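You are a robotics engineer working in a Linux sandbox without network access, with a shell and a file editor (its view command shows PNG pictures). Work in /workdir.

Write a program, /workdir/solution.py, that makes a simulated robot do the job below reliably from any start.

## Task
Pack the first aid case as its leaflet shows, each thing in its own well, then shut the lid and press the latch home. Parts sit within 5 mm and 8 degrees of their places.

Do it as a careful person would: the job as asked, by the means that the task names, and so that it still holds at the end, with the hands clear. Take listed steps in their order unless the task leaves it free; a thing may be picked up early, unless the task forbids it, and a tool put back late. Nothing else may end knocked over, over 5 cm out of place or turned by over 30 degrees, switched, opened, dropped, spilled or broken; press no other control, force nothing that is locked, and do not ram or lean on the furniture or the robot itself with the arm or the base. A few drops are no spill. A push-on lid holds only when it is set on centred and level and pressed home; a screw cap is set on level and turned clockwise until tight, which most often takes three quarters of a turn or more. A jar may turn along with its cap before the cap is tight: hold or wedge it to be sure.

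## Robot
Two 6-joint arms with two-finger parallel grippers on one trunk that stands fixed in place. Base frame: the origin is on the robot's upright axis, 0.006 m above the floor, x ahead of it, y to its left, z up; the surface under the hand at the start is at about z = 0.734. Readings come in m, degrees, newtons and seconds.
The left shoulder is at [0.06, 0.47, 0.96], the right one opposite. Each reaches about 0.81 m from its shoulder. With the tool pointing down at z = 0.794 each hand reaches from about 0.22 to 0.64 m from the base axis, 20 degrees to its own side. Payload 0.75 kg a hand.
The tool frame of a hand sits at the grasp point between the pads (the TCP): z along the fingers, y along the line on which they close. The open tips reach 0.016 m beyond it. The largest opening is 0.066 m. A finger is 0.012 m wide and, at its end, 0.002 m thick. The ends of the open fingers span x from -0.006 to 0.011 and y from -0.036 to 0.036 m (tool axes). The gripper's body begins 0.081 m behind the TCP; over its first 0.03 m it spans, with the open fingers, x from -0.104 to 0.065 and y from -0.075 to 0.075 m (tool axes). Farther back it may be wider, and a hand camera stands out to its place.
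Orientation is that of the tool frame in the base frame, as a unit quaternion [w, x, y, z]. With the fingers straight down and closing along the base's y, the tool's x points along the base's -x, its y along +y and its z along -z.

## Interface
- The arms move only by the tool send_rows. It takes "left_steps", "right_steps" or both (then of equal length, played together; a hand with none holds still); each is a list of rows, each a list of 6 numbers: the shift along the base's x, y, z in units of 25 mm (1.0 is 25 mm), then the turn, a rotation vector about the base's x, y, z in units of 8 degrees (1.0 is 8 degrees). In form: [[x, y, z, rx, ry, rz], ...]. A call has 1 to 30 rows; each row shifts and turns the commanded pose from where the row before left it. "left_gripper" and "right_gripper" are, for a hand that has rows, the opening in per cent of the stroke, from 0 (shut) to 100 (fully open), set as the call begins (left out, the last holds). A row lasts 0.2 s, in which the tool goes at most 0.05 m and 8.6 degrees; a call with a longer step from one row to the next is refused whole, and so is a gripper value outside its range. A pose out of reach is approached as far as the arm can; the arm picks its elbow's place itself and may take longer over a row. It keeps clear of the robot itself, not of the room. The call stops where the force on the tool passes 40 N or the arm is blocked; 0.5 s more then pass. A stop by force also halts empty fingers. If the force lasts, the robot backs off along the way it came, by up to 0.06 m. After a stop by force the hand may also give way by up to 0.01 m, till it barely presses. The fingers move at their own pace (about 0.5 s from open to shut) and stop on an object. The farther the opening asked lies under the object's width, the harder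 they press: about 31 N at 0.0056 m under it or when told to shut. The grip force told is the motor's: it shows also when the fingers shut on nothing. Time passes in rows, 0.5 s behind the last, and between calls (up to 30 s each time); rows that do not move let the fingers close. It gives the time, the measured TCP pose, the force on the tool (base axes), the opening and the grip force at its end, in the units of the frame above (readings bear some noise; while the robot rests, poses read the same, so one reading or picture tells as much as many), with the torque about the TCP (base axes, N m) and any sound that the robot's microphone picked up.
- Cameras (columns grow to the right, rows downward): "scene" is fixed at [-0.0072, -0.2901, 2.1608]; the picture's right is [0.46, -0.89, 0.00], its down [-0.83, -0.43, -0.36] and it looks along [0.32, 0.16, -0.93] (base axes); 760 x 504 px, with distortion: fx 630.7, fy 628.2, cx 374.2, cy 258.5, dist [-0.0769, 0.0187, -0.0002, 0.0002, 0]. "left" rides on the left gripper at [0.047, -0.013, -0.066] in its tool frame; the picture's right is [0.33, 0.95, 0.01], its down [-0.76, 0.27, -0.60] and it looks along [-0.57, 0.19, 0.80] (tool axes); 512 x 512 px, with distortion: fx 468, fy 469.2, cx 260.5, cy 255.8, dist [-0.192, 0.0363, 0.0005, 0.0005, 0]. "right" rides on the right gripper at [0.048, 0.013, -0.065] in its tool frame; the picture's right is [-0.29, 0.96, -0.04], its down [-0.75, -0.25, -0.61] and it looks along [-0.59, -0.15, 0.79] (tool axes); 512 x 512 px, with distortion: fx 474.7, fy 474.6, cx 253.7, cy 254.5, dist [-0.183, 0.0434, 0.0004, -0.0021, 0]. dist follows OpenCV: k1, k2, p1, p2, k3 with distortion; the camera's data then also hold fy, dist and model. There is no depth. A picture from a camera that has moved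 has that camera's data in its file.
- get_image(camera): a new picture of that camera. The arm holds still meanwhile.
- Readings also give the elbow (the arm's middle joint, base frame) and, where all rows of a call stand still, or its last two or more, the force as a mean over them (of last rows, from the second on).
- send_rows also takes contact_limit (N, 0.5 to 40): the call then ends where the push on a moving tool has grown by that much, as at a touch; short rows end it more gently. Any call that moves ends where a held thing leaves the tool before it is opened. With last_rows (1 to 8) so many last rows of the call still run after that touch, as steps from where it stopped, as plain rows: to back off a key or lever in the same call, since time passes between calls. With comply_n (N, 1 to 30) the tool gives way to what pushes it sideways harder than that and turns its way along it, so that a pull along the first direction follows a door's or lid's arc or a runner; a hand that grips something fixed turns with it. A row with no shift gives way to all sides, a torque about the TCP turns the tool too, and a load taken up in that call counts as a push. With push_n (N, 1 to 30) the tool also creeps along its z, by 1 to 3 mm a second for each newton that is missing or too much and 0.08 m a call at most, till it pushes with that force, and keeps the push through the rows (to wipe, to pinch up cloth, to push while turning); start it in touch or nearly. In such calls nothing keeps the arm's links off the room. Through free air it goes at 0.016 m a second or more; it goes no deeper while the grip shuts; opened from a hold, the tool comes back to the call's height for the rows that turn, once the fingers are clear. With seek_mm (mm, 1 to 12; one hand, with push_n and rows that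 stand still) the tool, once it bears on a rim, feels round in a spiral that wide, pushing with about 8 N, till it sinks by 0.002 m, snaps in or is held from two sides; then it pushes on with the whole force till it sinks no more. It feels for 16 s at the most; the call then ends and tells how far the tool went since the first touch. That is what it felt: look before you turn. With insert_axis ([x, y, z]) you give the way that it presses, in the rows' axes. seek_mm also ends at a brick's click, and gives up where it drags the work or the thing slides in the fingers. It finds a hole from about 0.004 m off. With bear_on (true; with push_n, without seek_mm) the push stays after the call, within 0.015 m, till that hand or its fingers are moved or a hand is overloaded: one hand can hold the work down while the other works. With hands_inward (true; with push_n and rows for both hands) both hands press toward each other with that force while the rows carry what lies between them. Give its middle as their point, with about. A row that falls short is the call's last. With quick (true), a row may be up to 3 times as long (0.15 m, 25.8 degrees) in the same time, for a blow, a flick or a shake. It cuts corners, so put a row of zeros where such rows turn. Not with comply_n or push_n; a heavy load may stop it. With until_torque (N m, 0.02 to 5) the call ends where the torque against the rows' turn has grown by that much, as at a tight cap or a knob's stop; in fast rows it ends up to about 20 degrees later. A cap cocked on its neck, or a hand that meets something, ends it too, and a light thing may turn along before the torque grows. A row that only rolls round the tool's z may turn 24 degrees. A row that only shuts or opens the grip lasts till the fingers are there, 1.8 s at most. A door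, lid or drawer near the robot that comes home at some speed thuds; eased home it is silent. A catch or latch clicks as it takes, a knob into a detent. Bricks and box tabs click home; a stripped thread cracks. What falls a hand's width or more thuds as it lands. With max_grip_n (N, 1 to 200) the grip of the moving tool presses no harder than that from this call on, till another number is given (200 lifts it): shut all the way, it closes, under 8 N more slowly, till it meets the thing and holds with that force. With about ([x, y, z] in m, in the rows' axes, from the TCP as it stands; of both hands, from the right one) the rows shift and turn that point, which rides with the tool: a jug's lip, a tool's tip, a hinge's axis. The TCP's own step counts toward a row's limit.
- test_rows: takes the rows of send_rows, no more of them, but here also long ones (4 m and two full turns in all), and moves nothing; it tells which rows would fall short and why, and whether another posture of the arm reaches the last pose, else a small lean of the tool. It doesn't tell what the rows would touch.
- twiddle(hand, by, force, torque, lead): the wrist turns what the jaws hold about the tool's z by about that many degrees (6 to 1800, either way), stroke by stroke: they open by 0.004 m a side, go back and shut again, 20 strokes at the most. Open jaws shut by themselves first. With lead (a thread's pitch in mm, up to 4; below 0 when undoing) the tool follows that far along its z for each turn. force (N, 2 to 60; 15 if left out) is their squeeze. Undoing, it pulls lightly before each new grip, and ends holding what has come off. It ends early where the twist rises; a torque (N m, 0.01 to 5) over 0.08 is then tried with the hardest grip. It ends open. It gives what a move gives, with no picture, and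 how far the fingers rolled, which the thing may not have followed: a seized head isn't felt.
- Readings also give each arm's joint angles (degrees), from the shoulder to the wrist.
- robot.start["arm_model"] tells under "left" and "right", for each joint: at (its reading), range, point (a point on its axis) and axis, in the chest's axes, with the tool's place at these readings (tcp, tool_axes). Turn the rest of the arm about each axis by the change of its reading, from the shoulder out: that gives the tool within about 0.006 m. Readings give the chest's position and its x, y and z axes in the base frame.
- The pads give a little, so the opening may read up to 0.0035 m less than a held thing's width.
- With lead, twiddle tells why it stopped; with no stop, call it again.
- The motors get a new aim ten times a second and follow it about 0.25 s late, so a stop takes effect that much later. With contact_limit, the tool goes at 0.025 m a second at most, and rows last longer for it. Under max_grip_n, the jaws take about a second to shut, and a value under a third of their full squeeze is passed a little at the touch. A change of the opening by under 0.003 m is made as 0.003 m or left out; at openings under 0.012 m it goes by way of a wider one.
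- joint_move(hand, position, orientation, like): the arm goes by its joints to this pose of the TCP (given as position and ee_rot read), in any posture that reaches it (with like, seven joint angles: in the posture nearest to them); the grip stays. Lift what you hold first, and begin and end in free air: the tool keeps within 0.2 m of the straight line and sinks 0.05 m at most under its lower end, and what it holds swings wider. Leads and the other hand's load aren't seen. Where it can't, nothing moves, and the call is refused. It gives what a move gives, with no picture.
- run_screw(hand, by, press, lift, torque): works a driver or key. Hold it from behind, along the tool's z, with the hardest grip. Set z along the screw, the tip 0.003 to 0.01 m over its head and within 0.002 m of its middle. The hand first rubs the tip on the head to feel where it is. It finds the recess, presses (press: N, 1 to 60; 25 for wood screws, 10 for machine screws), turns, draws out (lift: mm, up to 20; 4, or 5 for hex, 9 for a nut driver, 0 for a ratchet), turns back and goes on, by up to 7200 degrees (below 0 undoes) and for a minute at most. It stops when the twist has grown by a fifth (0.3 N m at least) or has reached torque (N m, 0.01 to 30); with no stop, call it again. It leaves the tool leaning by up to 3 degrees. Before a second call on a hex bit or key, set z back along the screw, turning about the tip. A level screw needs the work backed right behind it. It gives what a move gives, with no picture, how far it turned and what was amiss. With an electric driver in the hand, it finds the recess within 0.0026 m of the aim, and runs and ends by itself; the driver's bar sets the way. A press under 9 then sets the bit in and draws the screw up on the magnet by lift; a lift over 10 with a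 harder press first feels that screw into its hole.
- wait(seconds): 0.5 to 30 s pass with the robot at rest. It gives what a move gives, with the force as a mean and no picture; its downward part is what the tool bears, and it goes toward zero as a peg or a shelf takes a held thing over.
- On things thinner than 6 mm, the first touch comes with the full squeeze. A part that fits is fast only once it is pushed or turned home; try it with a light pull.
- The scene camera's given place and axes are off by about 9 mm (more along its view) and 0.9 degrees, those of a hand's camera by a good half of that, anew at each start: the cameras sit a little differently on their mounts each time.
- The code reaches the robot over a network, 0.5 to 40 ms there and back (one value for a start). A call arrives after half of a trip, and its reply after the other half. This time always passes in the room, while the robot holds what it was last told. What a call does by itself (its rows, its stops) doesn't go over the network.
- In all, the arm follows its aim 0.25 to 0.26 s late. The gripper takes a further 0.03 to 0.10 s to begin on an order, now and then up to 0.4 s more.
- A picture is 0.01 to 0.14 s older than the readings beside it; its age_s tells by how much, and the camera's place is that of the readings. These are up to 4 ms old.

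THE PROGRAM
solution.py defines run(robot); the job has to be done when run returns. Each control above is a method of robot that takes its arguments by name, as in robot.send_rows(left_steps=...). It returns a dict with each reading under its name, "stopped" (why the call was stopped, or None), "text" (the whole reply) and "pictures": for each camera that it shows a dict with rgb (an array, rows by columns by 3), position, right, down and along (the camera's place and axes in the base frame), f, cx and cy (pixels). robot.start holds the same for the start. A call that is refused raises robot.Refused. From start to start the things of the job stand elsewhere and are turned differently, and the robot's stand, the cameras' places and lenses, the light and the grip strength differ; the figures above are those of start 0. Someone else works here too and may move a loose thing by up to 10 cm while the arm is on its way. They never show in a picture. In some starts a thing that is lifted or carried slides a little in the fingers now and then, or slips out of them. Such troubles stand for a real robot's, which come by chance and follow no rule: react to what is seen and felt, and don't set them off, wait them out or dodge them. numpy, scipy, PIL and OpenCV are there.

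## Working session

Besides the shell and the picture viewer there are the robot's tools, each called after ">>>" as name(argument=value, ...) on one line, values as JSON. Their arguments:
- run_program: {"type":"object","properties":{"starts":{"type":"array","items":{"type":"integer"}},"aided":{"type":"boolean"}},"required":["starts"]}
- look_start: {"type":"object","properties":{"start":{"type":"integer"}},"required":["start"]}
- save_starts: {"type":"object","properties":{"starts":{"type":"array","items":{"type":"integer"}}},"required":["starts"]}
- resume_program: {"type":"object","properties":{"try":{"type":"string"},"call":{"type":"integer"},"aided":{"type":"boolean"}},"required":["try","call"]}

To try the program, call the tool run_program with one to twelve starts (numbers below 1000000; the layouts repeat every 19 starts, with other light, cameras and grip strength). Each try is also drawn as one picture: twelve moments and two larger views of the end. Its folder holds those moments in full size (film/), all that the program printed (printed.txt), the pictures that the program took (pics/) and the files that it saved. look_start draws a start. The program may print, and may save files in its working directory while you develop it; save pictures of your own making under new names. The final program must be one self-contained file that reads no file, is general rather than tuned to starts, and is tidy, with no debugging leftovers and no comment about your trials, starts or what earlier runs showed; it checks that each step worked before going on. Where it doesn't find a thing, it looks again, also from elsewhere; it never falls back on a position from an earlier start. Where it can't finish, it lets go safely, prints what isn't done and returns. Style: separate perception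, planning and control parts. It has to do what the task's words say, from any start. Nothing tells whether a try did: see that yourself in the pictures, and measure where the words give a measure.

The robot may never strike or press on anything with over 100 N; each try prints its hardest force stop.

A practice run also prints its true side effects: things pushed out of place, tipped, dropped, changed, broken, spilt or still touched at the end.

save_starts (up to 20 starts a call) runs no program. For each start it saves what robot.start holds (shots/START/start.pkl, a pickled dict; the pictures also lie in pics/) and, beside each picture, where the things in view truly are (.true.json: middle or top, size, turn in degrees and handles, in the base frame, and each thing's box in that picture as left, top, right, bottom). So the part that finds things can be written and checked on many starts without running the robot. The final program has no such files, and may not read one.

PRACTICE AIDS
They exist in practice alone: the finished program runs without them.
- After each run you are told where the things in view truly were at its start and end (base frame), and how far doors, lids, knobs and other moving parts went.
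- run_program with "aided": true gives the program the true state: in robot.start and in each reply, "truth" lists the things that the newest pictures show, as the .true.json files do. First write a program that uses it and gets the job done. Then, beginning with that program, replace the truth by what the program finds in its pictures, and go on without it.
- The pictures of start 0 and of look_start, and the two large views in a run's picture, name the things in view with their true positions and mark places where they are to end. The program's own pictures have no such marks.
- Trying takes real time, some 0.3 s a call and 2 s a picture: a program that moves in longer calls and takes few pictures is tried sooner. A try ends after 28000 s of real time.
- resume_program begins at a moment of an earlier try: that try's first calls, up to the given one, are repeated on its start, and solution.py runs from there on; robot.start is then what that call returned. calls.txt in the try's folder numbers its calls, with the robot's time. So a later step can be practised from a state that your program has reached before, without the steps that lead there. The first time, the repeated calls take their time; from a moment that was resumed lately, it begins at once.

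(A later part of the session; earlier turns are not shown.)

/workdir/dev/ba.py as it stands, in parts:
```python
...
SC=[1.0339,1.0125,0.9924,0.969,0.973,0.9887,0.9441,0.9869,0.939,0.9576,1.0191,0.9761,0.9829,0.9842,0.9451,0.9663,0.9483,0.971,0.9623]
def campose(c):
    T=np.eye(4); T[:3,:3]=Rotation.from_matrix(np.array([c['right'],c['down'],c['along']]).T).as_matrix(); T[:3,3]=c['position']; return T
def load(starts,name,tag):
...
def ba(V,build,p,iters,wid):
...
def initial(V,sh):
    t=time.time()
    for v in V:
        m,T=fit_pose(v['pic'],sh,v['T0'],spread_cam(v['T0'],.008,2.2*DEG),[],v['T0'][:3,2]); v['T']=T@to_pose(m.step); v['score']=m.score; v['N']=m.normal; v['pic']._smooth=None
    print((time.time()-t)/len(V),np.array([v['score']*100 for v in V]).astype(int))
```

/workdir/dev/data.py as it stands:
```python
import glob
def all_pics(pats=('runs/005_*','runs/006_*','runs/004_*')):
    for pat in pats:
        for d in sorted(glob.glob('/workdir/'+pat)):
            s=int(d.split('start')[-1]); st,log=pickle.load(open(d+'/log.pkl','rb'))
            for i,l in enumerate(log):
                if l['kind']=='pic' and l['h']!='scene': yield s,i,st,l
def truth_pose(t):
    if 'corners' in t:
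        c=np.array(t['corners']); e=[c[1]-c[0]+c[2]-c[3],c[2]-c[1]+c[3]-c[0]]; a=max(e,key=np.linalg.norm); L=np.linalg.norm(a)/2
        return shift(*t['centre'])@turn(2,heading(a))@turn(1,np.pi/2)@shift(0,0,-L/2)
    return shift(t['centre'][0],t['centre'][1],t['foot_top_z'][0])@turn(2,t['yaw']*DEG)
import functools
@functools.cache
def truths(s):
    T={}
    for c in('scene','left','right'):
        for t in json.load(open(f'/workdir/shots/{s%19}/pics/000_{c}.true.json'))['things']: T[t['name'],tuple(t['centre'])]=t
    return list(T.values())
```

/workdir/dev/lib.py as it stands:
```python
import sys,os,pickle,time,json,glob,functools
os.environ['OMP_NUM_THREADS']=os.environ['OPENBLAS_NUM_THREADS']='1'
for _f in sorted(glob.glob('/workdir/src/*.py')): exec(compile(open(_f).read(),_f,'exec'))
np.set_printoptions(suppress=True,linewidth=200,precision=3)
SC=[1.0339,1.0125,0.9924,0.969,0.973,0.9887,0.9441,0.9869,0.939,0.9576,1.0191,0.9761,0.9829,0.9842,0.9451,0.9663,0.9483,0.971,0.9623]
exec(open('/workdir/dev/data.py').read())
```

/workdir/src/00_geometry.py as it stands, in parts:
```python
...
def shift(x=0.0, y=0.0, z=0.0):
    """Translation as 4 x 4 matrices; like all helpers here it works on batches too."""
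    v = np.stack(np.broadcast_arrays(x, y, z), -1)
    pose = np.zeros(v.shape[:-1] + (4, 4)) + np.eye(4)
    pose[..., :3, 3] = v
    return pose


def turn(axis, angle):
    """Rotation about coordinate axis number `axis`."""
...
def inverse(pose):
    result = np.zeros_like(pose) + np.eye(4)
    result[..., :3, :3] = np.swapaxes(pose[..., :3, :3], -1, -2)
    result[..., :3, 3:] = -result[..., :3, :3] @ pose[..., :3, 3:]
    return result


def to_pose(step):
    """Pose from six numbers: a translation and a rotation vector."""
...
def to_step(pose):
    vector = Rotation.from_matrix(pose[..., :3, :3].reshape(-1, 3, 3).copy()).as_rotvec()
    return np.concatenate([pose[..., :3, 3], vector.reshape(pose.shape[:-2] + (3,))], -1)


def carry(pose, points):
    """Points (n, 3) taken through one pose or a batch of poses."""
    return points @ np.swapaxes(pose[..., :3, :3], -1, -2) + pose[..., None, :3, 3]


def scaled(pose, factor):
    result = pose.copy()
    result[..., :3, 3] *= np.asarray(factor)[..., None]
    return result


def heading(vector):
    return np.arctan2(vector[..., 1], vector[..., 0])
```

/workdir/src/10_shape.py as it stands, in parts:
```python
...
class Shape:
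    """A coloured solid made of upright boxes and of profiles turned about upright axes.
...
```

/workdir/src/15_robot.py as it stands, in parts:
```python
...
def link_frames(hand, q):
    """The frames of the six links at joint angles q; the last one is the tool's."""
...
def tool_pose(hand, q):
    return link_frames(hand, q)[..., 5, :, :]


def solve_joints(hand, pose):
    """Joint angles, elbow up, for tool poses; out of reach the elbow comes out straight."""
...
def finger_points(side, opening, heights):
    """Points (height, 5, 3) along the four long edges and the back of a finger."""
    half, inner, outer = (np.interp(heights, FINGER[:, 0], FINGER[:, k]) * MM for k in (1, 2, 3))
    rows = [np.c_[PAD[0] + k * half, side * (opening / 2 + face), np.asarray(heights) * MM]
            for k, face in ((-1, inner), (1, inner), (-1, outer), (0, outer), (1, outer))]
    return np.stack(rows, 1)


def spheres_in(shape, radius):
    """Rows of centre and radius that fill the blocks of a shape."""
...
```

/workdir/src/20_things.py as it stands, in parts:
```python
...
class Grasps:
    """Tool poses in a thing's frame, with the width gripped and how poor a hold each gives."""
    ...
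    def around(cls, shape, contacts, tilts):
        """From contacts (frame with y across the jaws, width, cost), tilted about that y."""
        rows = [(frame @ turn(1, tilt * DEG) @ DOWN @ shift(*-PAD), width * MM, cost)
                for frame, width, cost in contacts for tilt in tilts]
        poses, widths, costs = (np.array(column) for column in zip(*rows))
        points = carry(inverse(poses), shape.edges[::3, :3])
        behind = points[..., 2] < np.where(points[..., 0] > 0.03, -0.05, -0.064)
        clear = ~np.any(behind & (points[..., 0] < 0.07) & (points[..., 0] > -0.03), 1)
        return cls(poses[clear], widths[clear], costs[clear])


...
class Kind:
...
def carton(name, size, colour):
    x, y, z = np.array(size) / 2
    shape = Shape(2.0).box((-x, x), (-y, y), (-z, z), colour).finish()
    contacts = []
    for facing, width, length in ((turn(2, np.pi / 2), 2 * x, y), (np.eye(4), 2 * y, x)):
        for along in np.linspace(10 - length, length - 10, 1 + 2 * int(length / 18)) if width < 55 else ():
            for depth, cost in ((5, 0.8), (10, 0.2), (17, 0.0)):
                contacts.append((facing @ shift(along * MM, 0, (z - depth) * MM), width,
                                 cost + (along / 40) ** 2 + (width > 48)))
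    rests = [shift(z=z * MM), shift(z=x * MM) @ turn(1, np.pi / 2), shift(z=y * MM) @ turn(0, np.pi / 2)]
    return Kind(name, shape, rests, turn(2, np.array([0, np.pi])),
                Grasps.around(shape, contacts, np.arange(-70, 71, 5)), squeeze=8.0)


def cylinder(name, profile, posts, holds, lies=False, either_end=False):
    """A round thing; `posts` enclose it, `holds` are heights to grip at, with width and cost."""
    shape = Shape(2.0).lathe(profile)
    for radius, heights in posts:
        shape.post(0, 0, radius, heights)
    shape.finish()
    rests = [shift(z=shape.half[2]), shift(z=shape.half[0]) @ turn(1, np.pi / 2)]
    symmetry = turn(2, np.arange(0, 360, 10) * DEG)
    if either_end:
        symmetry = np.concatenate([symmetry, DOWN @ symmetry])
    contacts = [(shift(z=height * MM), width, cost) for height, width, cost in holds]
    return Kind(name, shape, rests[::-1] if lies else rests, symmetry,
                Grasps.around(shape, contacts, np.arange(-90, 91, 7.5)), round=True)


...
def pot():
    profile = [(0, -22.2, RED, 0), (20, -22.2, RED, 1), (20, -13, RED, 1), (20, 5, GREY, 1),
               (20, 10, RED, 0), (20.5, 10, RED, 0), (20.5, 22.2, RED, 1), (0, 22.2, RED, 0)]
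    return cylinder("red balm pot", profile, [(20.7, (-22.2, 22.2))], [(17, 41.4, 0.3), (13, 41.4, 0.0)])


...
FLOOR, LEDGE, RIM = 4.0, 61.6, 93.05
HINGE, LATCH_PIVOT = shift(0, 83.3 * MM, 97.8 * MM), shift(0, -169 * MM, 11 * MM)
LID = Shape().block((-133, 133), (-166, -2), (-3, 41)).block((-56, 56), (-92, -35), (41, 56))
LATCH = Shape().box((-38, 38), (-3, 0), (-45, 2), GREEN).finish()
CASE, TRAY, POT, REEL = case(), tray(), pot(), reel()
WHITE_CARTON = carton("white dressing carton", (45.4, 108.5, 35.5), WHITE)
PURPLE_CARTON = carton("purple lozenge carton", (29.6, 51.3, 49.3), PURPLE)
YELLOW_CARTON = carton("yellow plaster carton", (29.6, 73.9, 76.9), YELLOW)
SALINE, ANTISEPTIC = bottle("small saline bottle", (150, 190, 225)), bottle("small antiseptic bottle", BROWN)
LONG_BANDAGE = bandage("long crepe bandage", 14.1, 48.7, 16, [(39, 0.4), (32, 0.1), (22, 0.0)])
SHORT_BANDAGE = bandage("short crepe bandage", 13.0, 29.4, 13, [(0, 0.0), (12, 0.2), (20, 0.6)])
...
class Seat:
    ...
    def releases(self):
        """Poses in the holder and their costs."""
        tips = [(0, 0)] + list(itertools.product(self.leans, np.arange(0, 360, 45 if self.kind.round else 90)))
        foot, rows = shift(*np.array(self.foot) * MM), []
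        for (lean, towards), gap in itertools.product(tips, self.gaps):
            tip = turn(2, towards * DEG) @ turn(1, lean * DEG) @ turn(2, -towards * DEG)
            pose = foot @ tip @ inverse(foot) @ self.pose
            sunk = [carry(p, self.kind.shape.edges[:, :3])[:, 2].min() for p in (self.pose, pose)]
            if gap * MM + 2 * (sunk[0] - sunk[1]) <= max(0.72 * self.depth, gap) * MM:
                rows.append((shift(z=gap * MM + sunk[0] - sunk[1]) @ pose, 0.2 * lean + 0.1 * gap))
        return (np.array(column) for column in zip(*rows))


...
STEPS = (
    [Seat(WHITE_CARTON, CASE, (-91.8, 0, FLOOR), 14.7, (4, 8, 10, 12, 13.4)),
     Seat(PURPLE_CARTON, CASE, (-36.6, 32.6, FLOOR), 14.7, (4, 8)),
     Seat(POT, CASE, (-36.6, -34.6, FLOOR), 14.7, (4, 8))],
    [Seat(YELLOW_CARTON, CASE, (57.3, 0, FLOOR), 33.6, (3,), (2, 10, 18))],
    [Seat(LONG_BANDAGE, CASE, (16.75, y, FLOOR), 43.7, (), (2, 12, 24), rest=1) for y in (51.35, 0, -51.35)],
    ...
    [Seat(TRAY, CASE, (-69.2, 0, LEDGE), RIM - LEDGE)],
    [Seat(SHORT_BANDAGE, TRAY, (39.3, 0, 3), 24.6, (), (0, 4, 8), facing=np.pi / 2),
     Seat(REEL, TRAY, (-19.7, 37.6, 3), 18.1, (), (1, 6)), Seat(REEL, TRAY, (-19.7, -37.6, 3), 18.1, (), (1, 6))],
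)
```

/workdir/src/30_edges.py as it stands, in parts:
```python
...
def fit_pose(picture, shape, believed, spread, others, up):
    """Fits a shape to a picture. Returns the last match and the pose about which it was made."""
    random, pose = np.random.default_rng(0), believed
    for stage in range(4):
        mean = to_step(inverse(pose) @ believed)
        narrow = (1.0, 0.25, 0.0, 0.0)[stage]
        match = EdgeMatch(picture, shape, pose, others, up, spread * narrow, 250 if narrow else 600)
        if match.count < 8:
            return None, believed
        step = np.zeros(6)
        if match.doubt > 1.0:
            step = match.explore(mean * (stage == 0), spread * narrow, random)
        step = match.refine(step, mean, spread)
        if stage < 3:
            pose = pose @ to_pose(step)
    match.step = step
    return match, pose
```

```bash
cd /workdir && python3 - <<'E'
s=open('src/10_shape.py').read()
s=s.rstrip('\n')+'''


def block_distance(points, size):
    """Signed distance of points, taken from a block's middle, to the block of that size."""
    x, y, z = (np.abs(points[..., k]) - size[..., k] for k in range(3))
    radius, wall = size[..., 3], size[..., 4]

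    def corner(a, b):
        return np.sqrt(np.maximum(a, 0) ** 2 + np.maximum(b, 0) ** 2) + np.minimum(np.maximum(a, b), 0)

    flat = corner(x + radius, y + radius) - radius
    return corner(np.where(wall > 0, np.maximum(flat, -flat - wall), flat), z)


'''
open('src/10_shape.py','w').write(s)
s=open('src/20_things.py').read()
s=s.replace('''        return cls(poses[clear]''','''        for number in np.flatnonzero(clear):
            tips = [finger_points(side, widths[number] + 8 * MM, np.arange(-24, 17, 4)) for side in (-1, 1)]
            tips = carry(poses[number], np.reshape(tips, (-1, 3)))
            clear[number] = block_distance(tips[:, None] - shape.blocks[:, :3], shape.blocks[:, 3:]).min() > 3 * MM
        return cls(poses[clear]''')
open('src/20_things.py','w').write(s)
E
cat > src/35_world.py <<'E'
@dataclass(eq=False)
class Thing:
    kind: Kind
    slot: slice  # its six numbers in the world's state
    holder: object = None  # None on the table, else a hand or another thing
    anchor: np.ndarray = None  # pose in the holder, before the state's correction
    seat: Seat = None  # set once it is packed


@dataclass
class Stance:
    """What an arm reads: joint angles, the way each joint last moved, the gripper's opening."""
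    q: np.ndarray
    sense: np.ndarray
    opening: float


@dataclass
class View:
    hand: str
    picture: Picture
    stances: dict


ARM_DOUBT = np.r_[np.array([1.5, 0.8, 0.8, 3.2, 1.5, 3.2]) * DEG,  # zero error of each joint
                  np.array([0.05, 0.05, 0.07, 0.15, 0.08, 0.15]) * DEG,  # its play
                  np.array([0.05, 0.05, 0.07, 0.12, 0.12, 0.15]) * DEG,  # its error of the moment
                  [4 * MM] * 3, [0.4 * DEG] * 3]  # the camera on its mount
ZERO, PLAY, DRIFT, MOUNT = ({hand: slice(24 * h + 6 * k, 24 * h + 6 * k + 6) for h, hand in enumerate(HANDS)}
                            for k in range(4))
HEIGHT, SCALE = 48, 49


def doubt(x, y, z, about_x, about_y, about_z):
    return np.array([x * MM, y * MM, z * MM, about_x * DEG, about_y * DEG, about_z * DEG])


class World:
    """A Kalman filter over the errors of arms and cameras, the table and the poses of all things."""

    def __init__(self, mounts, stances):
        self.mounts, self.stances = mounts, stances
        self.state = np.r_[np.zeros(48), 0.738, 0.98]
        self.covariance = np.diag(np.r_[ARM_DOUBT, ARM_DOUBT, 0.012, 0.04] ** 2)
        self.things = []
        self.lid, self.latch = 110 * DEG, 70 * DEG
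        self.walls = []  # poses whose x points from the wall's face into it

    @property
    def table(self):
        return self.state[HEIGHT]

    @property
    def scale(self):
        return self.state[SCALE]

    def all(self, kind):
        return [thing for thing in self.things if thing.kind is kind]

    def first(self, kind):
        return next(iter(self.all(kind)), None)

    def zero(self, hand):
        return self.state[ZERO[hand]]

    def joints(self, hand, state=None, stances=None):
        state, stance = self.state if state is None else state, (stances or self.stances)[hand]
        return stance.q + state[..., ZERO[hand]] - stance.sense * state[..., PLAY[hand]] + state[..., DRIFT[hand]]

    def tool(self, hand, state=None, stances=None):
        return tool_pose(hand, self.joints(hand, state, stances))

    def mount(self, hand, state=None):
        return self.mounts[hand] @ to_pose((self.state if state is None else state)[..., MOUNT[hand]])

    def camera(self, view, state=None):
        return self.tool(view.hand, state, view.stances) @ self.mount(view.hand, state)

    def pose(self, thing, state=None, stances=None):
        state = self.state if state is None else state
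        frame, stretch = self._holder_frame(thing.holder, state, stances)
        place = shift(*np.moveaxis(thing.anchor[:3, 3] * stretch, -1, 0))
        return frame @ place @ to_pose(state[..., thing.slot]) @ scaled(thing.anchor, 0)

    def _holder_frame(self, holder, state, stances):
        """The holder's pose, and how an offset from it grows with the size of the things."""
        growth = state[..., SCALE, None] - 1
        if holder is None:
            return shift(z=state[..., HEIGHT]), 1 + growth * Z
        if holder in HANDS:
            return self.tool(holder, state, stances), 1 + 0 * growth
        return self.pose(holder, state, stances), 1 + growth

    def within(self, kind, pose):
        """A pose in the model of the case or the tray, taken to the base frame."""
        return self.pose(self.first(kind)) @ scaled(pose, self.scale)

    def add(self, kind, pose, spread, holder=None):
        count = len(self.state)
        thing = Thing(kind, slice(count, count + 6))
        self.state, self.covariance = np.pad(self.state, (0, 6)), np.pad(self.covariance, (0, 6))
        self.things.append(thing)
        self.put(thing, pose, spread, holder)
        return thing

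    def put(self, thing, pose, spread, holder=None):
        """Believe afresh that the thing is at this pose; `spread` is along the holder's axes."""
        frame, stretch = self._holder_frame(holder, self.state, None)
        thing.holder, thing.anchor = holder, inverse(frame) @ pose
        thing.anchor[:3, 3] /= stretch
        self._fade(thing.slot, 0.0, spread)

    def loosen(self, thing, spread):
        self.covariance[thing.slot, thing.slot] += np.diag(spread ** 2)

    def _fade(self, slot, kept, spread):
        self.state[slot] *= kept
        self.covariance[slot] *= kept
        self.covariance[:, slot] *= kept
        self.covariance[slot, slot] += np.diag((1 - kept ** 2) * spread ** 2)

    def move(self, hand, q, opening):
        """Take in new readings of an arm."""
        before = self.stances[hand]
        change = q - before.q
        self.stances = {**self.stances, hand: Stance(q, np.clip(before.sense + change / (0.2 * DEG), -1, 1), opening)}
        self.forget_drift(hand, np.exp(-np.linalg.norm(change) / (25 * DEG)))

    def forget_drift(self, hand, kept=0.0):
        self._fade(DRIFT[hand], kept, ARM_DOUBT[12:18])

    def seen_from(self, view, thing, state=None):
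        """The thing's pose in the camera, in the units of its model."""
        state = self.state if state is None else state
        return scaled(inverse(self.camera(view, state)) @ self.pose(thing, state, view.stances), 1 / state[..., SCALE])

    def _linearise(self, view, thing, about, state):
        nudged = state + 1e-5 * np.eye(len(state) + 1)[:, 1:]
        steps = to_step(inverse(about) @ self.seen_from(view, thing, nudged))
        return steps[0], (steps[1:] - steps[0]).T / 1e-5

    def match(self, view, thing):
        """Fit the thing's model to the picture, within what is believed of its pose."""
        believed = self.seen_from(view, thing)
        slope = self._linearise(view, thing, believed, self.state)[1]
        spread = np.linalg.cholesky(slope @ self.covariance @ slope.T + np.diag(MODEL_DOUBT ** 2))
        others = [(other.kind.shape, self.seen_from(view, other)) for other in self.things if other is not thing]
        return fit_pose(view.picture, thing.kind.shape, believed, spread, others, self.camera(view)[2, :3])

    def absorb(self, view, thing, match):
        """Correct the state by a match."""
        damping = np.linalg.inv(np.eye(6) + match.normal * MODEL_DOUBT ** 2)
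        normal, pull, state = damping @ match.normal, damping @ match.pull, self.state
        for _ in range(3):
            step, slope = self._linearise(view, thing, match.about, state)
            lever = self.covariance @ slope.T
            gain = lever @ np.linalg.inv(np.eye(6) + normal @ slope @ lever)
            state = self.state + gain @ (pull - normal @ (step + slope @ (self.state - state)))
        shrink = gain @ normal @ lever.T
        self.state, self.covariance = state, self.covariance - (shrink + shrink.T) / 2


MODEL_DOUBT = doubt(0.25, 0.25, 0.25, 0.08, 0.08, 0.08)


E
python3 - <<'E'
s=open('/workdir/src/30_edges.py').read()
s=s.replace('''    """Fits a shape to a picture. Returns the last match and the pose about which it was made."""''','''    """Fits a shape to a picture; gives None where too little of it is in view."""''')
s=s.replace("return None, believed","return None")
s=s.replace('''    match.step = step
    return match, pose
''','''    match.about, match.pose = pose, pose @ to_pose(step)
    match.surprise = np.linalg.norm(np.linalg.solve(spread, step - mean))
    return match
''')
open('/workdir/src/30_edges.py','w').write(s)
s=open('/workdir/dev/ba.py').read()
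s=s.replace("m,T=fit_pose(","m=fit_pose(").replace("v['T']=T@to_pose(m.step); v['score']=m.score; v['N']","v['T']=m.pose; v['score']=m.score; v['N']")
s="exec(open('/workdir/dev/lib.py').read())\n"+s[s.index('def campose'):]
open('/workdir/dev/ba.py','w').write(s)
E
cat > src/50_plan.py <<'E'
# ==================================================================================================
# Planning
# ==================================================================================================

FAR = 0.022  # clearances beyond this count as all the same
BIG = 3000
FLAT, UPRIGHT = Shape().block((-BIG, BIG), (-BIG, BIG), (-BIG, 0)), Shape().block((0, BIG), (-BIG, BIG), (-BIG, BIG))
STAND = Shape().block((-400, 185), (-600, 600), (0, 835)).block((-60, 60), (-60, 60), (0, 2200))
PALM_SPHERES = spheres_in(PALM, 11 * MM) + [0, 0, 0, 2 * MM]
LIMB_SPHERES = {link: spheres_in(shape, 40 * MM) for link, shape in LIMBS.items()}


def lid_pose(angle):
    return HINGE @ turn(0, -np.asarray(angle))


def latch_pose(lid, latch):
    return lid_pose(lid) @ LATCH_PIVOT @ turn(0, -np.asarray(latch))


class Body:
    """An arm, with what it holds, as small clusters of spheres on its links."""

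    SIZE = 24

    def __init__(self, world, hand, opening, load=None):
        fingers = [finger_points(side, opening, np.arange(16, -73, -4.4)) for side in (-1, 1)]
        lens = np.r_[world.mount(hand)[:3, 3] + [3 * MM, 0, -13 * MM], 21 * MM]
        groups = [(5, np.pad(np.reshape(fingers, (-1, 3)), ((0, 0), (0, 1)))),
                  (5, np.vstack([PALM_SPHERES, lens])), *LIMB_SPHERES.items()]
        if load is not None:
            groups.append((5, np.pad(load, ((0, 0), (0, 1)))))
        clusters = [(link, cluster) for link, spheres in groups for cluster in self._split(spheres)]
        self.hand, self.links = hand, np.array([link for link, _ in clusters])
        self.spheres = np.array([cluster for _, cluster in clusters], np.float32)
        centres = self.spheres[..., :3]
        self.middles = (centres.max(1) + centres.min(1)) / 2
        self.reaches = (np.linalg.norm(centres - self.middles[:, None], axis=-1) + self.spheres[..., 3]).max(1)

    def _split(self, spheres):
        if len(spheres) <= self.SIZE:
            return [np.resize(spheres, (self.SIZE, 4))]
        order = np.argsort(spheres[:, np.ptp(spheres[:, :3], axis=0).argmax()])
        return [cluster for half in np.array_split(spheres[order], 2) for cluster in self._split(half)]


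class Obstacles:
    """Everything that one arm has to keep clear of, except the things in `without`."""

    def __init__(self, world, hand, without=(), lid=True):
        placed = [(thing.kind.shape, world.pose(thing), world.scale) for thing in world.things if thing not in without]
        placed += [(FLAT, shift(z=world.table), 1), (STAND, np.eye(4), 1)] + [(UPRIGHT, wall, 1) for wall in world.walls]
        if lid and world.first(CASE):
            placed += [(LID, world.within(CASE, lid_pose(world.lid)), world.scale),
                       (LATCH, world.within(CASE, latch_pose(world.lid, world.latch)), world.scale)]
        other = HANDS[hand == "left"]
        frames = link_frames(other, world.joints(other))
        placed += [(shape, frames[link], 1) for link, shape in {**LIMBS, 5: HAND}.items()]
        self.to_local = np.concatenate([inverse(pose @ shift(*shape.blocks[:, :3].T * scale))
                                        for shape, pose, scale in placed]).astype(np.float32)
        self.sizes = np.vstack([shape.blocks[:, 3:] * scale for shape, _, scale in placed]).astype(np.float32)

    def distances(self, points):
        """From each point to each block."""
        local = points.astype(np.float32) @ self.to_local[:, :3, :3].reshape(-1, 3).T
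        return block_distance(local.reshape(points.shape[:-1] + (-1, 3)) + self.to_local[:, :3, 3], self.sizes)

    def clearance(self, body, q):
        """The body's least distance from the obstacles, for each row of joint angles."""
        result = np.full(len(q), FAR)
        for first in range(0, len(q), 150):
            frames = link_frames(body.hand, q[first:first + 150]).astype(np.float32)[:, body.links]
            rough = self.distances(carry(frames, body.middles[:, None])[:, :, 0]) - body.reaches[:, None]
            row, cluster, block = np.nonzero(rough < FAR)
            spheres = body.spheres[cluster]
            local = carry(self.to_local[block] @ frames[row, cluster], spheres[..., :3])
            gaps = block_distance(local, self.sizes[block, None]) - spheres[..., 3]
            np.minimum.at(result, first + row, gaps.min(1, initial=FAR))
        return result


HAND = Shape().block((-106, 75), (-76, 76), (-215, -60)).block((-30, 33), (-62, 62), (-60, 16))


@dataclass
class Transfer:
    """One pick and place: which hand, how it holds the thing, and the tool's poses at both ends."""
    hand: str
    grasp: np.ndarray
    width: float
    pick: np.ndarray
    place: np.ndarray
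    final: bool
    cost: float


class Planner:
    def __init__(self, world):
        self.world = world
        self.random = np.random.default_rng(0)

    def strain(self, hand, q):
        """How close joint angles come to the ends of their ranges; infinite beyond them."""
        read = q - self.world.zero(hand)
        slack = np.minimum(read - LOWEST, HIGHEST - read) / (np.array([3, 3, 9, 3, 6, 3]) * DEG)
        return np.where(slack.min(-1) > 0, 2 * np.exp(-np.maximum(slack, 0)).sum(-1), np.inf)

    def rate(self, hand, thing, grasps, poses, costs, play, rise, budget=2500):
        """Cost and tool pose, as arrays [pose, grasp], of holding the thing at each of the poses.

        The fingers need `play` to open, and the tool must be able to rise by `rise`.
        """
        tools = (poses[:, None] @ thing.kind.symmetry)[:, None] @ grasps.poses[None, :, None]
        cost = np.full(tools.shape[:3], np.inf)
        index = np.nonzero((tools[..., 2, 2] < -0.05) & (np.abs(tools[..., 2, 1]) < 0.4))
        tool = tools[index]
        q, raised = solve_joints(hand, tool), solve_joints(hand, shift(z=rise) @ tool)
        glance = np.arccos(-(tool[:, 2, :3] @ self.world.mount(hand)[:3, 2]))
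        rough = (np.maximum(self.strain(hand, q), self.strain(hand, raised)) + costs[index[0]]
                 + 10 * tool[:, 2, 1] ** 2 + (1 + tool[:, 2, 2]) + 0.8 * glance ** 2)
        rough[np.abs(raised - q).max(1) > 60 * DEG] = np.inf
        chosen = np.flatnonzero(np.isfinite(rough))
        obstacles = Obstacles(self.world, hand, [thing])
        for width in np.unique(grasps.widths):
            part = chosen[grasps.widths[index[1][chosen]] == width]
            gap = obstacles.clearance(Body(self.world, hand, min(width * self.world.scale + play, STROKE)), q[part])
            cost[tuple(axis[part] for axis in index)] = np.where(gap > 0, rough[part] + 8 * np.exp(-np.abs(gap) / 0.003), np.inf)
        best = cost.argmin(2)[..., None]
        return np.take_along_axis(cost, best, 2)[..., 0], np.take_along_axis(tools, best[..., None, None], 2)[:, :, 0]


E
cat >> dev/data.py <<'E'
KINDS={k.name:k for k in (CASE,TRAY,POT,REEL,WHITE_CARTON,PURPLE_CARTON,YELLOW_CARTON,SALINE,ANTISEPTIC,LONG_BANDAGE,SHORT_BANDAGE)}
def item_pose(t,s):
    k=KINDS[t['name']]
    if 'corners' in t:
        c=np.array(t['corners']); a=max([c[1]-c[0]+c[2]-c[3],c[2]-c[1]+c[3]-c[0]],key=np.linalg.norm)
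        return shift(*t['centre'])@turn(2,heading(a))@turn(1,np.pi/2)
    return truth_pose(t)@scaled(k.rests[0],SC[s%19])
def campose(c):
    T=np.eye(4); T[:3,:3]=Rotation.from_matrix(np.array([c['right'],c['down'],c['along']]).T).as_matrix(); T[:3,3]=c['position']; return T
def rpose(o,h):
    T=shift(*o[h+'_position']); T[:3,:3]=Rotation.from_quat(o[h+'_ee_rot'],scalar_first=True).as_matrix(); return T
def true_world(s):
    st=pickle.load(open(f'/workdir/shots/{s%19}/start.pkl','rb'))
    w=World({h:inverse(rpose(st,h))@campose(st['pictures'][h]) for h in HANDS},{h:Stance(np.radians([12,-25,85,0,110,0])*MIRROR[h],np.zeros(6),STROKE) for h in HANDS})
    T=truths(s); w.state[SCALE]=SC[s%19]; w.state[HEIGHT]=np.median([t['foot_top_z'][0] for t in T if 'foot_top_z' in t])
    for t in T:
        if t['name'] in KINDS: w.add(KINDS[t['name']],item_pose(t,s),doubt(1,1,.3,.3,.3,1))
    return w
E
cat > tmp/a.py <<'E'
exec(open('dev/lib.py').read())
t0=time.time()
print('   ',*[s.kind.name.replace('small ','')[:5].ljust(11) for st in STEPS for s in st])
for s in map(int,sys.argv[1:]):
    w=true_world(s); P=Planner(w); out=[]
    for st in STEPS:
        for seat in st:
            th=[t for t in w.all(seat.kind) if t.seat is None]
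            if not th: out.append(' '*11); continue
            th=th[0]; G=th.kind.grasps; G=Grasps(scaled(G.poses,w.scale),G.widths,G.costs); r=[]
            rel,c=seat.releases()
            for h in HANDS:
                a,_=P.rate(h,th,G,w.pose(th)[None],np.zeros(1),.012,.03)
                b,_=P.rate(h,th,G,w.within(seat.holder,rel),c,.007,.1 if seat.foot[2]==FLOOR else .04)
                r+=[(a+G.costs).min(),(b+G.costs).min()]
            out.append(' '.join(' -' if not np.isfinite(x) else '%2d'%round(x) for x in (r[0],r[2],r[1],r[3])))
            w.put(th,w.within(seat.holder,seat.pose),doubt(1,1,1,1,1,1),w.first(seat.holder)); th.seat=seat
    print('%2d'%s,'|'.join(out),int(time.time()-t0),flush=True)
E
python3 tmp/a.py 0 1 2 3 4 5 6 7 8 9 > tmp/o1 & python3 tmp/a.py 10 11 12 13 14 15 16 17 18 > tmp/o2; wait; cat tmp/o1 tmp/o2
```

```text
    white       purpl       red b       yello       long        long        long        salin       antis       lift        short       plast       plast      
 0  -  -  8  -| 0  -  -  -| -  0  -  -| 0  -  1  1| 2  -  2  1| 6  -  1  1| 2  -  1  1| 0  -  0  0| 0  0  0  0| -  1  3  8| 3  -  -  -| -  1  4  4| -  1  2  6 5
 1  -  0  9  7| 0  -  7  9| -  0  8  8| 4  -  -  1| 2  -  2  1| 3  -  1  1| 2  -  2  1| 0  2  -  0| 0  0  2  0| -  1  0  1| 4  -  -  -| -  1  2  2| -  6  1  2 10
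 2  -  0  -  6| -  0  -  6| 0  -  -  7| -  -  -  1|10 10  -  1| 4  3  -  1| 3  -  -  1| 0  0  -  0| 0  0  -  0| -  1  -  0| -  5  -  -| -  2  -  2| -  -  6  1 15
 3  -  0  -  -| -  0  -  -| 0  -  -  -| 0  -  1  3| 4  -  2 11| 4  -  1  2| 4  -  2  3|           | 0  -  0  0| -  1  -  -| 7  -  -  -| -  1  -  -| -  1  5  - 18
 4  -  0  -  -| -  1  -  -| 1  1  -  9| -  -  -  -| 3  -  -  4| 3  -  -  3| 3  -  -  3| 0  0  -  -| 0  -  -  -| -  1  -  0| -  5  -  -| -  1  -  2| 1  -  6  2 22
 5  -  0  -  8| 1  0  - 11| -  0  8  -| 0  -  -  2| 3  -  5  2| 3  -  3  1| 3  -  4  1| 0  -  -  1| 0  0  -  0| -  1  1  2| 5  -  -  -| -  1  2  3| -  1  2  2 25
 6  -  0  -  6| -  0  -  6| 0  0  -  7| 0  0  -  1| 4  -  -  2| 4  -  -  1| 4  -  -  1| 1  0  -  0| 0  0  -  0| -  1  -  0| -  7  -  -| -  -  -  2| 2  - 11  1 29
 7  -  1  -  -| 0  -  -  -| 0  -  -  -| -  0  1  -| 2  -  1  -| 3  -  1  -| 2  -  1  -| 0  -  0  3| 0  -  0  1| -  1  1  -| 5  -  -  -| -  1  4  -| -  1  2  - 33
 8  -  0  - 10| -  0  -  -| 1  -  7  -| 0  2  -  1| 4  -  4  2| 4  -  1  2| 4  -  3  2| 0  -  -  1| 0  -  4  1| -  1  0  3| -  7  -  -| 1  1  2  3| 1  -  2  2 36
 9  -  0  6  7| 6  -  6  8| -  0  8  8| 0  -  5  1| 3  -  2  2| 3  -  1  1| -  -  2  1| 0  -  1  0| 0  -  1  0| -  1  0  0| -  -  -  -| 1  -  1  2| -  1  1  2 42
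    white       purpl       red b       yello       long        long        long        salin       antis       lift        short       plast       plast      
10  -  0  -  -| 0  0  -  -| 0  -  - 10| -  0  -  -| 2  -  -  4| 3  -  5  2| 3  -  6  2| 0  -  -  -| 0  -  -  1| -  1  0  1| 3  4  -  -| -  1  2  2| -  1  2  2 3
11  -  0  6  -| 0  -  6  -| -  0  7  -| 0  -  1  1| 3  5  2  2| 3  -  1  1| 3  -  2  2| 0  -  0  0| 0  -  0  0| -  1  0  -| 5  -  -  -| -  1  1  -| -  1  1  - 7
12  -  0  -  6| 0  0  -  6| -  5  -  7| 0  -  -  1| 5  3  -  1| -  -  -  1| 3  -  5  1| 0  -  -  0| -  -  -  0| -  1  3  0| -  5  -  -| 1  -  4  2| -  1  3  1 12
13  -  0  -  -| -  0  -  -| -  0  -  -| -  0  1  -| 3  -  2 10| 3  -  1  1| 3  -  2  4| 0  -  0  0| 0  0  0  0| -  1  -  -| -  5  -  -| 1  -  7  -| 1  -  3  - 14
14  -  0  -  -| 0  -  -  -| -  0  -  -| -  -  1  6| 3  4  5  -| 3  -  1  1| 3  -  2  3| 0  -  0  0| 0  -  0  0| -  1  -  -| -  5  -  -| -  1  -  -| 1  -  -  - 16
15  -  0  -  -| 0  0  -  -| -  0  -  -| 0  -  -  1| 3  -  5  3| 4  4  2  1| 8  -  3  2| 0  -  -  0| 0  -  3  0| -  1  0  -| 5  -  -  -| -  1  3  -| -  1  2  4 19
16  -  0  -  8| -  1  -  6| 1  -  -  8| 0  -  -  2| 5  -  -  2| 4  -  9  1| 4  -  9  2| 0  -  -  2| 0  -  -  1| -  1  1  0| 7  -  -  -| -  1  4  2| -  1  3  1 23
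17  -  0  -  -| 0  2  -  -| -  0  -  7| 2  -  -  -| 3  -  -  6| 3  -  -  2| 3  -  -  4| 0  -  -  -| 0  - 11  -| -  1  -  0| 6  5  -  -| -  1  -  2| 1  -  -  2 26
18  -  0 10  8| 1  -  9  -| -  0  9  9| 0  -  -  1| 3  -  3  2| 3  -  1  1| 3  -  2  2| 1  -  8  0| 0  -  1  0| -  1  0  1| -  -  -  -| 1  -  2  3| -  4  2  2 30
```

```bash
cd /workdir && python3 - <<'E'
s=open('src/20_things.py').read()
s=s.replace("((5, 0.8), (10, 0.2), (17, 0.0))","((2, 1.0), (7, 0.3), (14, 0.0))")
s=s.replace("[(17, 41.4, 0.3), (13, 41.4, 0.0)]","[(20, 41.4, 0.8), (15, 41.4, 0.0)]")
s=s.replace("(4, 8, 10, 12, 13.4))","(4, 8, 12), (0, 8, 17, 26, 35))").replace("14.7, (4, 8))","14.7, (4, 8), (0, 8, 17, 26))")
s=s.replace('''            if gap * MM + 2 * (sunk[0] - sunk[1]) <= max(0.72 * self.depth, gap) * MM:
                rows''','''            rows''')
s=s.replace("(), (0, 4, 8), facing","(), (0, 5, 10, 15, 20), facing").replace("(), (1, 6))","(), (1, 6, 12))")
s=s.replace('''    contacts = [(shift(z=height * MM), width, cost) for height, width, cost in holds]
    return Kind(name, shape, rests[::-1] if lies else rests, symmetry,
                Grasps.around(shape, contacts, np.arange(-90, 91, 7.5)), round=True)''','''    contacts = [(shift(z=height * MM), width, cost) for height, width, cost in holds]
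    return Kind(name, shape, rests[::-1] if lies else rests, symmetry,
                Grasps.around(shape, contacts, np.arange(-90, 91, 7.5)), round=True)''')
open('src/20_things.py','w').write(s)
E
cat > tmp/a.py <<'E'
exec(open('dev/lib.py').read())
t0=time.time()
for s in map(int,sys.argv[1:]):
    w=true_world(s); P=Planner(w); out=[]
    for st in STEPS:
        for seat in st:
            th=[t for t in w.all(seat.kind) if t.seat is None]
            if not th: continue
            th=th[0]; G=th.kind.grasps; G=Grasps(scaled(G.poses,w.scale),G.widths,G.costs); r=[]
            rel,c=seat.releases(); best=(np.inf,'  --  ')
            for h in HANDS:
                b,T=P.rate(h,th,G,w.within(seat.holder,rel),c,.007,.08 if seat.foot[2]==FLOOR else .04)
                b=b+G.costs; i,g=np.unravel_index(b.argmin(),b.shape)
                if b.min()<best[0]:
                    cl=Obstacles(w,h,[th]).clearance(Body(w,h,G.widths[g]*w.scale+.007),solve_joints(h,T[i,g][None]))[0]
                    d=inverse(seat.pose)@rel[i]
                    best=(b.min(),'%s%2d'%(h[0],b.min())+(' l%2d g%2d t%2d c%2d'%(round(np.linalg.norm(to_step(d)[3:])/DEG),(rel[i]-seat.pose)[2,3]/MM,np.arccos(-T[i,g,2,2]-1e-9)/DEG,cl/MM) if st is STEPS[0] or th.kind is SHORT_BANDAGE else ''))
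            out.append(best[1].center(19) if st is STEPS[0] or th.kind is SHORT_BANDAGE else best[1].strip().center(3))
            w.put(th,w.within(seat.holder,seat.pose),doubt(1,1,1,1,1,1),w.first(seat.holder)); th.seat=seat
    c=w.pose(w.first(CASE)); print('%2d %.2f %5.2f %4d'%(s,c[0,3],c[1,3],heading(c[:3,0])/DEG),'|'.join(out),flush=True)
E
python3 tmp/a.py 0 1 2 3 4 5 6 7 8  > tmp/o1 & python3 tmp/a.py 9 10 11 12 13 14 15 16 17 18 > tmp/o2; wait; cat tmp/o1 tmp/o2
```

```text
 0 0.42 -0.03  177 l 8 l12 g30 t27 c 5|l 6 l 4 g26 t40 c 6|r 4 l 0 g26 t22 c 5|l 0|r 1|r 0|l 1|r 0|l 0|l 3|r11 l 0 g20 t20 c 0|r 2|l 1
 1 0.46 -0.06  -80 r 7 l12 g 4 t12 c 3|r 5 l 4 g26 t30 c 7|l 3 l 0 g17 t30 c 5|r 0|r 1|r 0|r 1|r 0|r 0|l 0|         --        |l 1|l 1
 2 0.40 -0.27  -95 r 6 l12 g12 t12 c 5|r 4 l 8 g 9 t 9 c 5|r 3 l 0 g17 t30 c 5|r 0|r 1|r 0|r 1|r 0|r 0|r 0|         --        |r 1|r 1
 3 0.49 -0.02  161          --        |l12 l 8 g29 t35 c 1|l 6 l 4 g27 t35 c 6|l 0|l 1|l 1|l 1|l 0| --|         --        | --|l 3
 4 0.54  0.03   31 r12 l12 g45 t28 c 3|r 8 l 8 g29 t26 c 5|r 3 l 4 g18 t33 c 6| --|r 3|r 2|r 3| --| --|r 0|         --        |r 1|r 1
 5 0.52 -0.05  -49 r 7 l12 g21 t15 c 5|r 5 l 8 g27 t35 c 7|l 3 l 0 g17 t30 c 5|r 1|r 1|r 1|r 1|r 0|r 0|l 1|         --        |l 1|r 1
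 6 0.47 -0.24  -88 r 6 l12 g12 t12 c 4|r 4 l 8 g 9 t 9 c 6|r 3 l 4 g18 t26 c 6|r 0|r 1|r 0|r 1|r 0|r 0|r 0|r11 l 0 g20 t20 c 0|r 1|r 1
 7 0.50  0.06  165 l15 l12 g30 t41 c 0|l 7 l 8 g29 t21 c 5|l 4 l 4 g27 t20 c 7|l 0|l 1|l 0|l 1|l 0|l 0|l 1|         --        |l 2|l 2
 8 0.52  0.00  -29 r 8 l12 g39 t27 c 7|r 6 l 4 g26 t35 c 5|l 3 l 4 g18 t26 c 6|r 0|r 2|l 1|r 1|r 1|r 0|l 0|l11 l 0 g20 t20 c 0|l 1|l 1
 9 0.38 -0.04  -84 l 6 l12 g 4 t12 c 3|l 4 l 8 g 9 t 9 c 7|l 3 l 4 g18 t33 c 6|r 0|r 1|r 1|r 1|r 0|r 0|l 0|l11 l 0 g20 t20 c 0|l 1|l 1
10 0.57 -0.01   -4 r 8 l12 g39 t32 c 7|r 5 l 8 g27 t35 c 8|l 4 l 0 g26 t37 c 7| --|r 4|r 1|r 2| --|r 1|l 0|         --        |r 2|r 1
11 0.47  0.07  -96 l 6 l12 g 4 t12 c 3|l 4 l 8 g 9 t 9 c 7|l 3 l 0 g17 t30 c 4|l 0|l 1|l 0|l 1|r 0|r 0|l 0|l11 l 0 g20 t20 c 0|l 1|l 1
12 0.47 -0.17  -89 r 6 l12 g12 t12 c 5|r 4 l 8 g 9 t 9 c 5|r 4 l 4 g27 t16 c 7|r 0|r 1|r 0|r 1|r 0|r 0|r 0|         --        |r 1|r 1
13 0.52  0.03 -178 l10 l12 g39 t41 c 4|l 8 l 4 g26 t50 c 3|l 6 l 4 g27 t35 c 6|l 0|l 1|l 1|l 1|l 0|l 0| --|         --        |l 5|l 2
14 0.55 -0.04  172          --        |         --        |l14 l 4 g27 t40 c 0|l 1|l 4|r 1|l 2|r 0|l 0| --|         --        | --|l 8
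15 0.56 -0.02  -80 l10 l12 g39 t41 c 4|l 6 l 8 g27 t45 c 8|l 5 l 0 g26 t37 c 7|r 0|r 2|r 1|r 1|r 0|r 0|l 0|         --        |l 2|l 2
16 0.52 -0.04    4 r 7 l12 g21 t12 c 6|r 5 l 8 g18 t16 c 6|r 3 l 4 g18 t33 c 6|r 2|r 1|r 1|r 1|r 1|r 0|r 0|r11 l 0 g20 t20 c 0|r 1|r 1
17 0.59 -0.11   79 r 9 l12 g45 t 3 c 4|r 8 l 8 g29 t21 c 7|r 3 l 0 g17 t30 c 4| --|r 5|r 1|r 3| --|l10|r 0|r11 l 0 g20 t20 c 0|r 1|r 1
18 0.47 -0.05  -89 r 7 l12 g21 t19 c 4|l 5 l 8 g18 t21 c 5|l 3 l 4 g18 t33 c 6|r 0|r 1|r 1|r 1|r 0|r 0|l 0|r11 l 0 g20 t20 c 0|l 2|l 1
```

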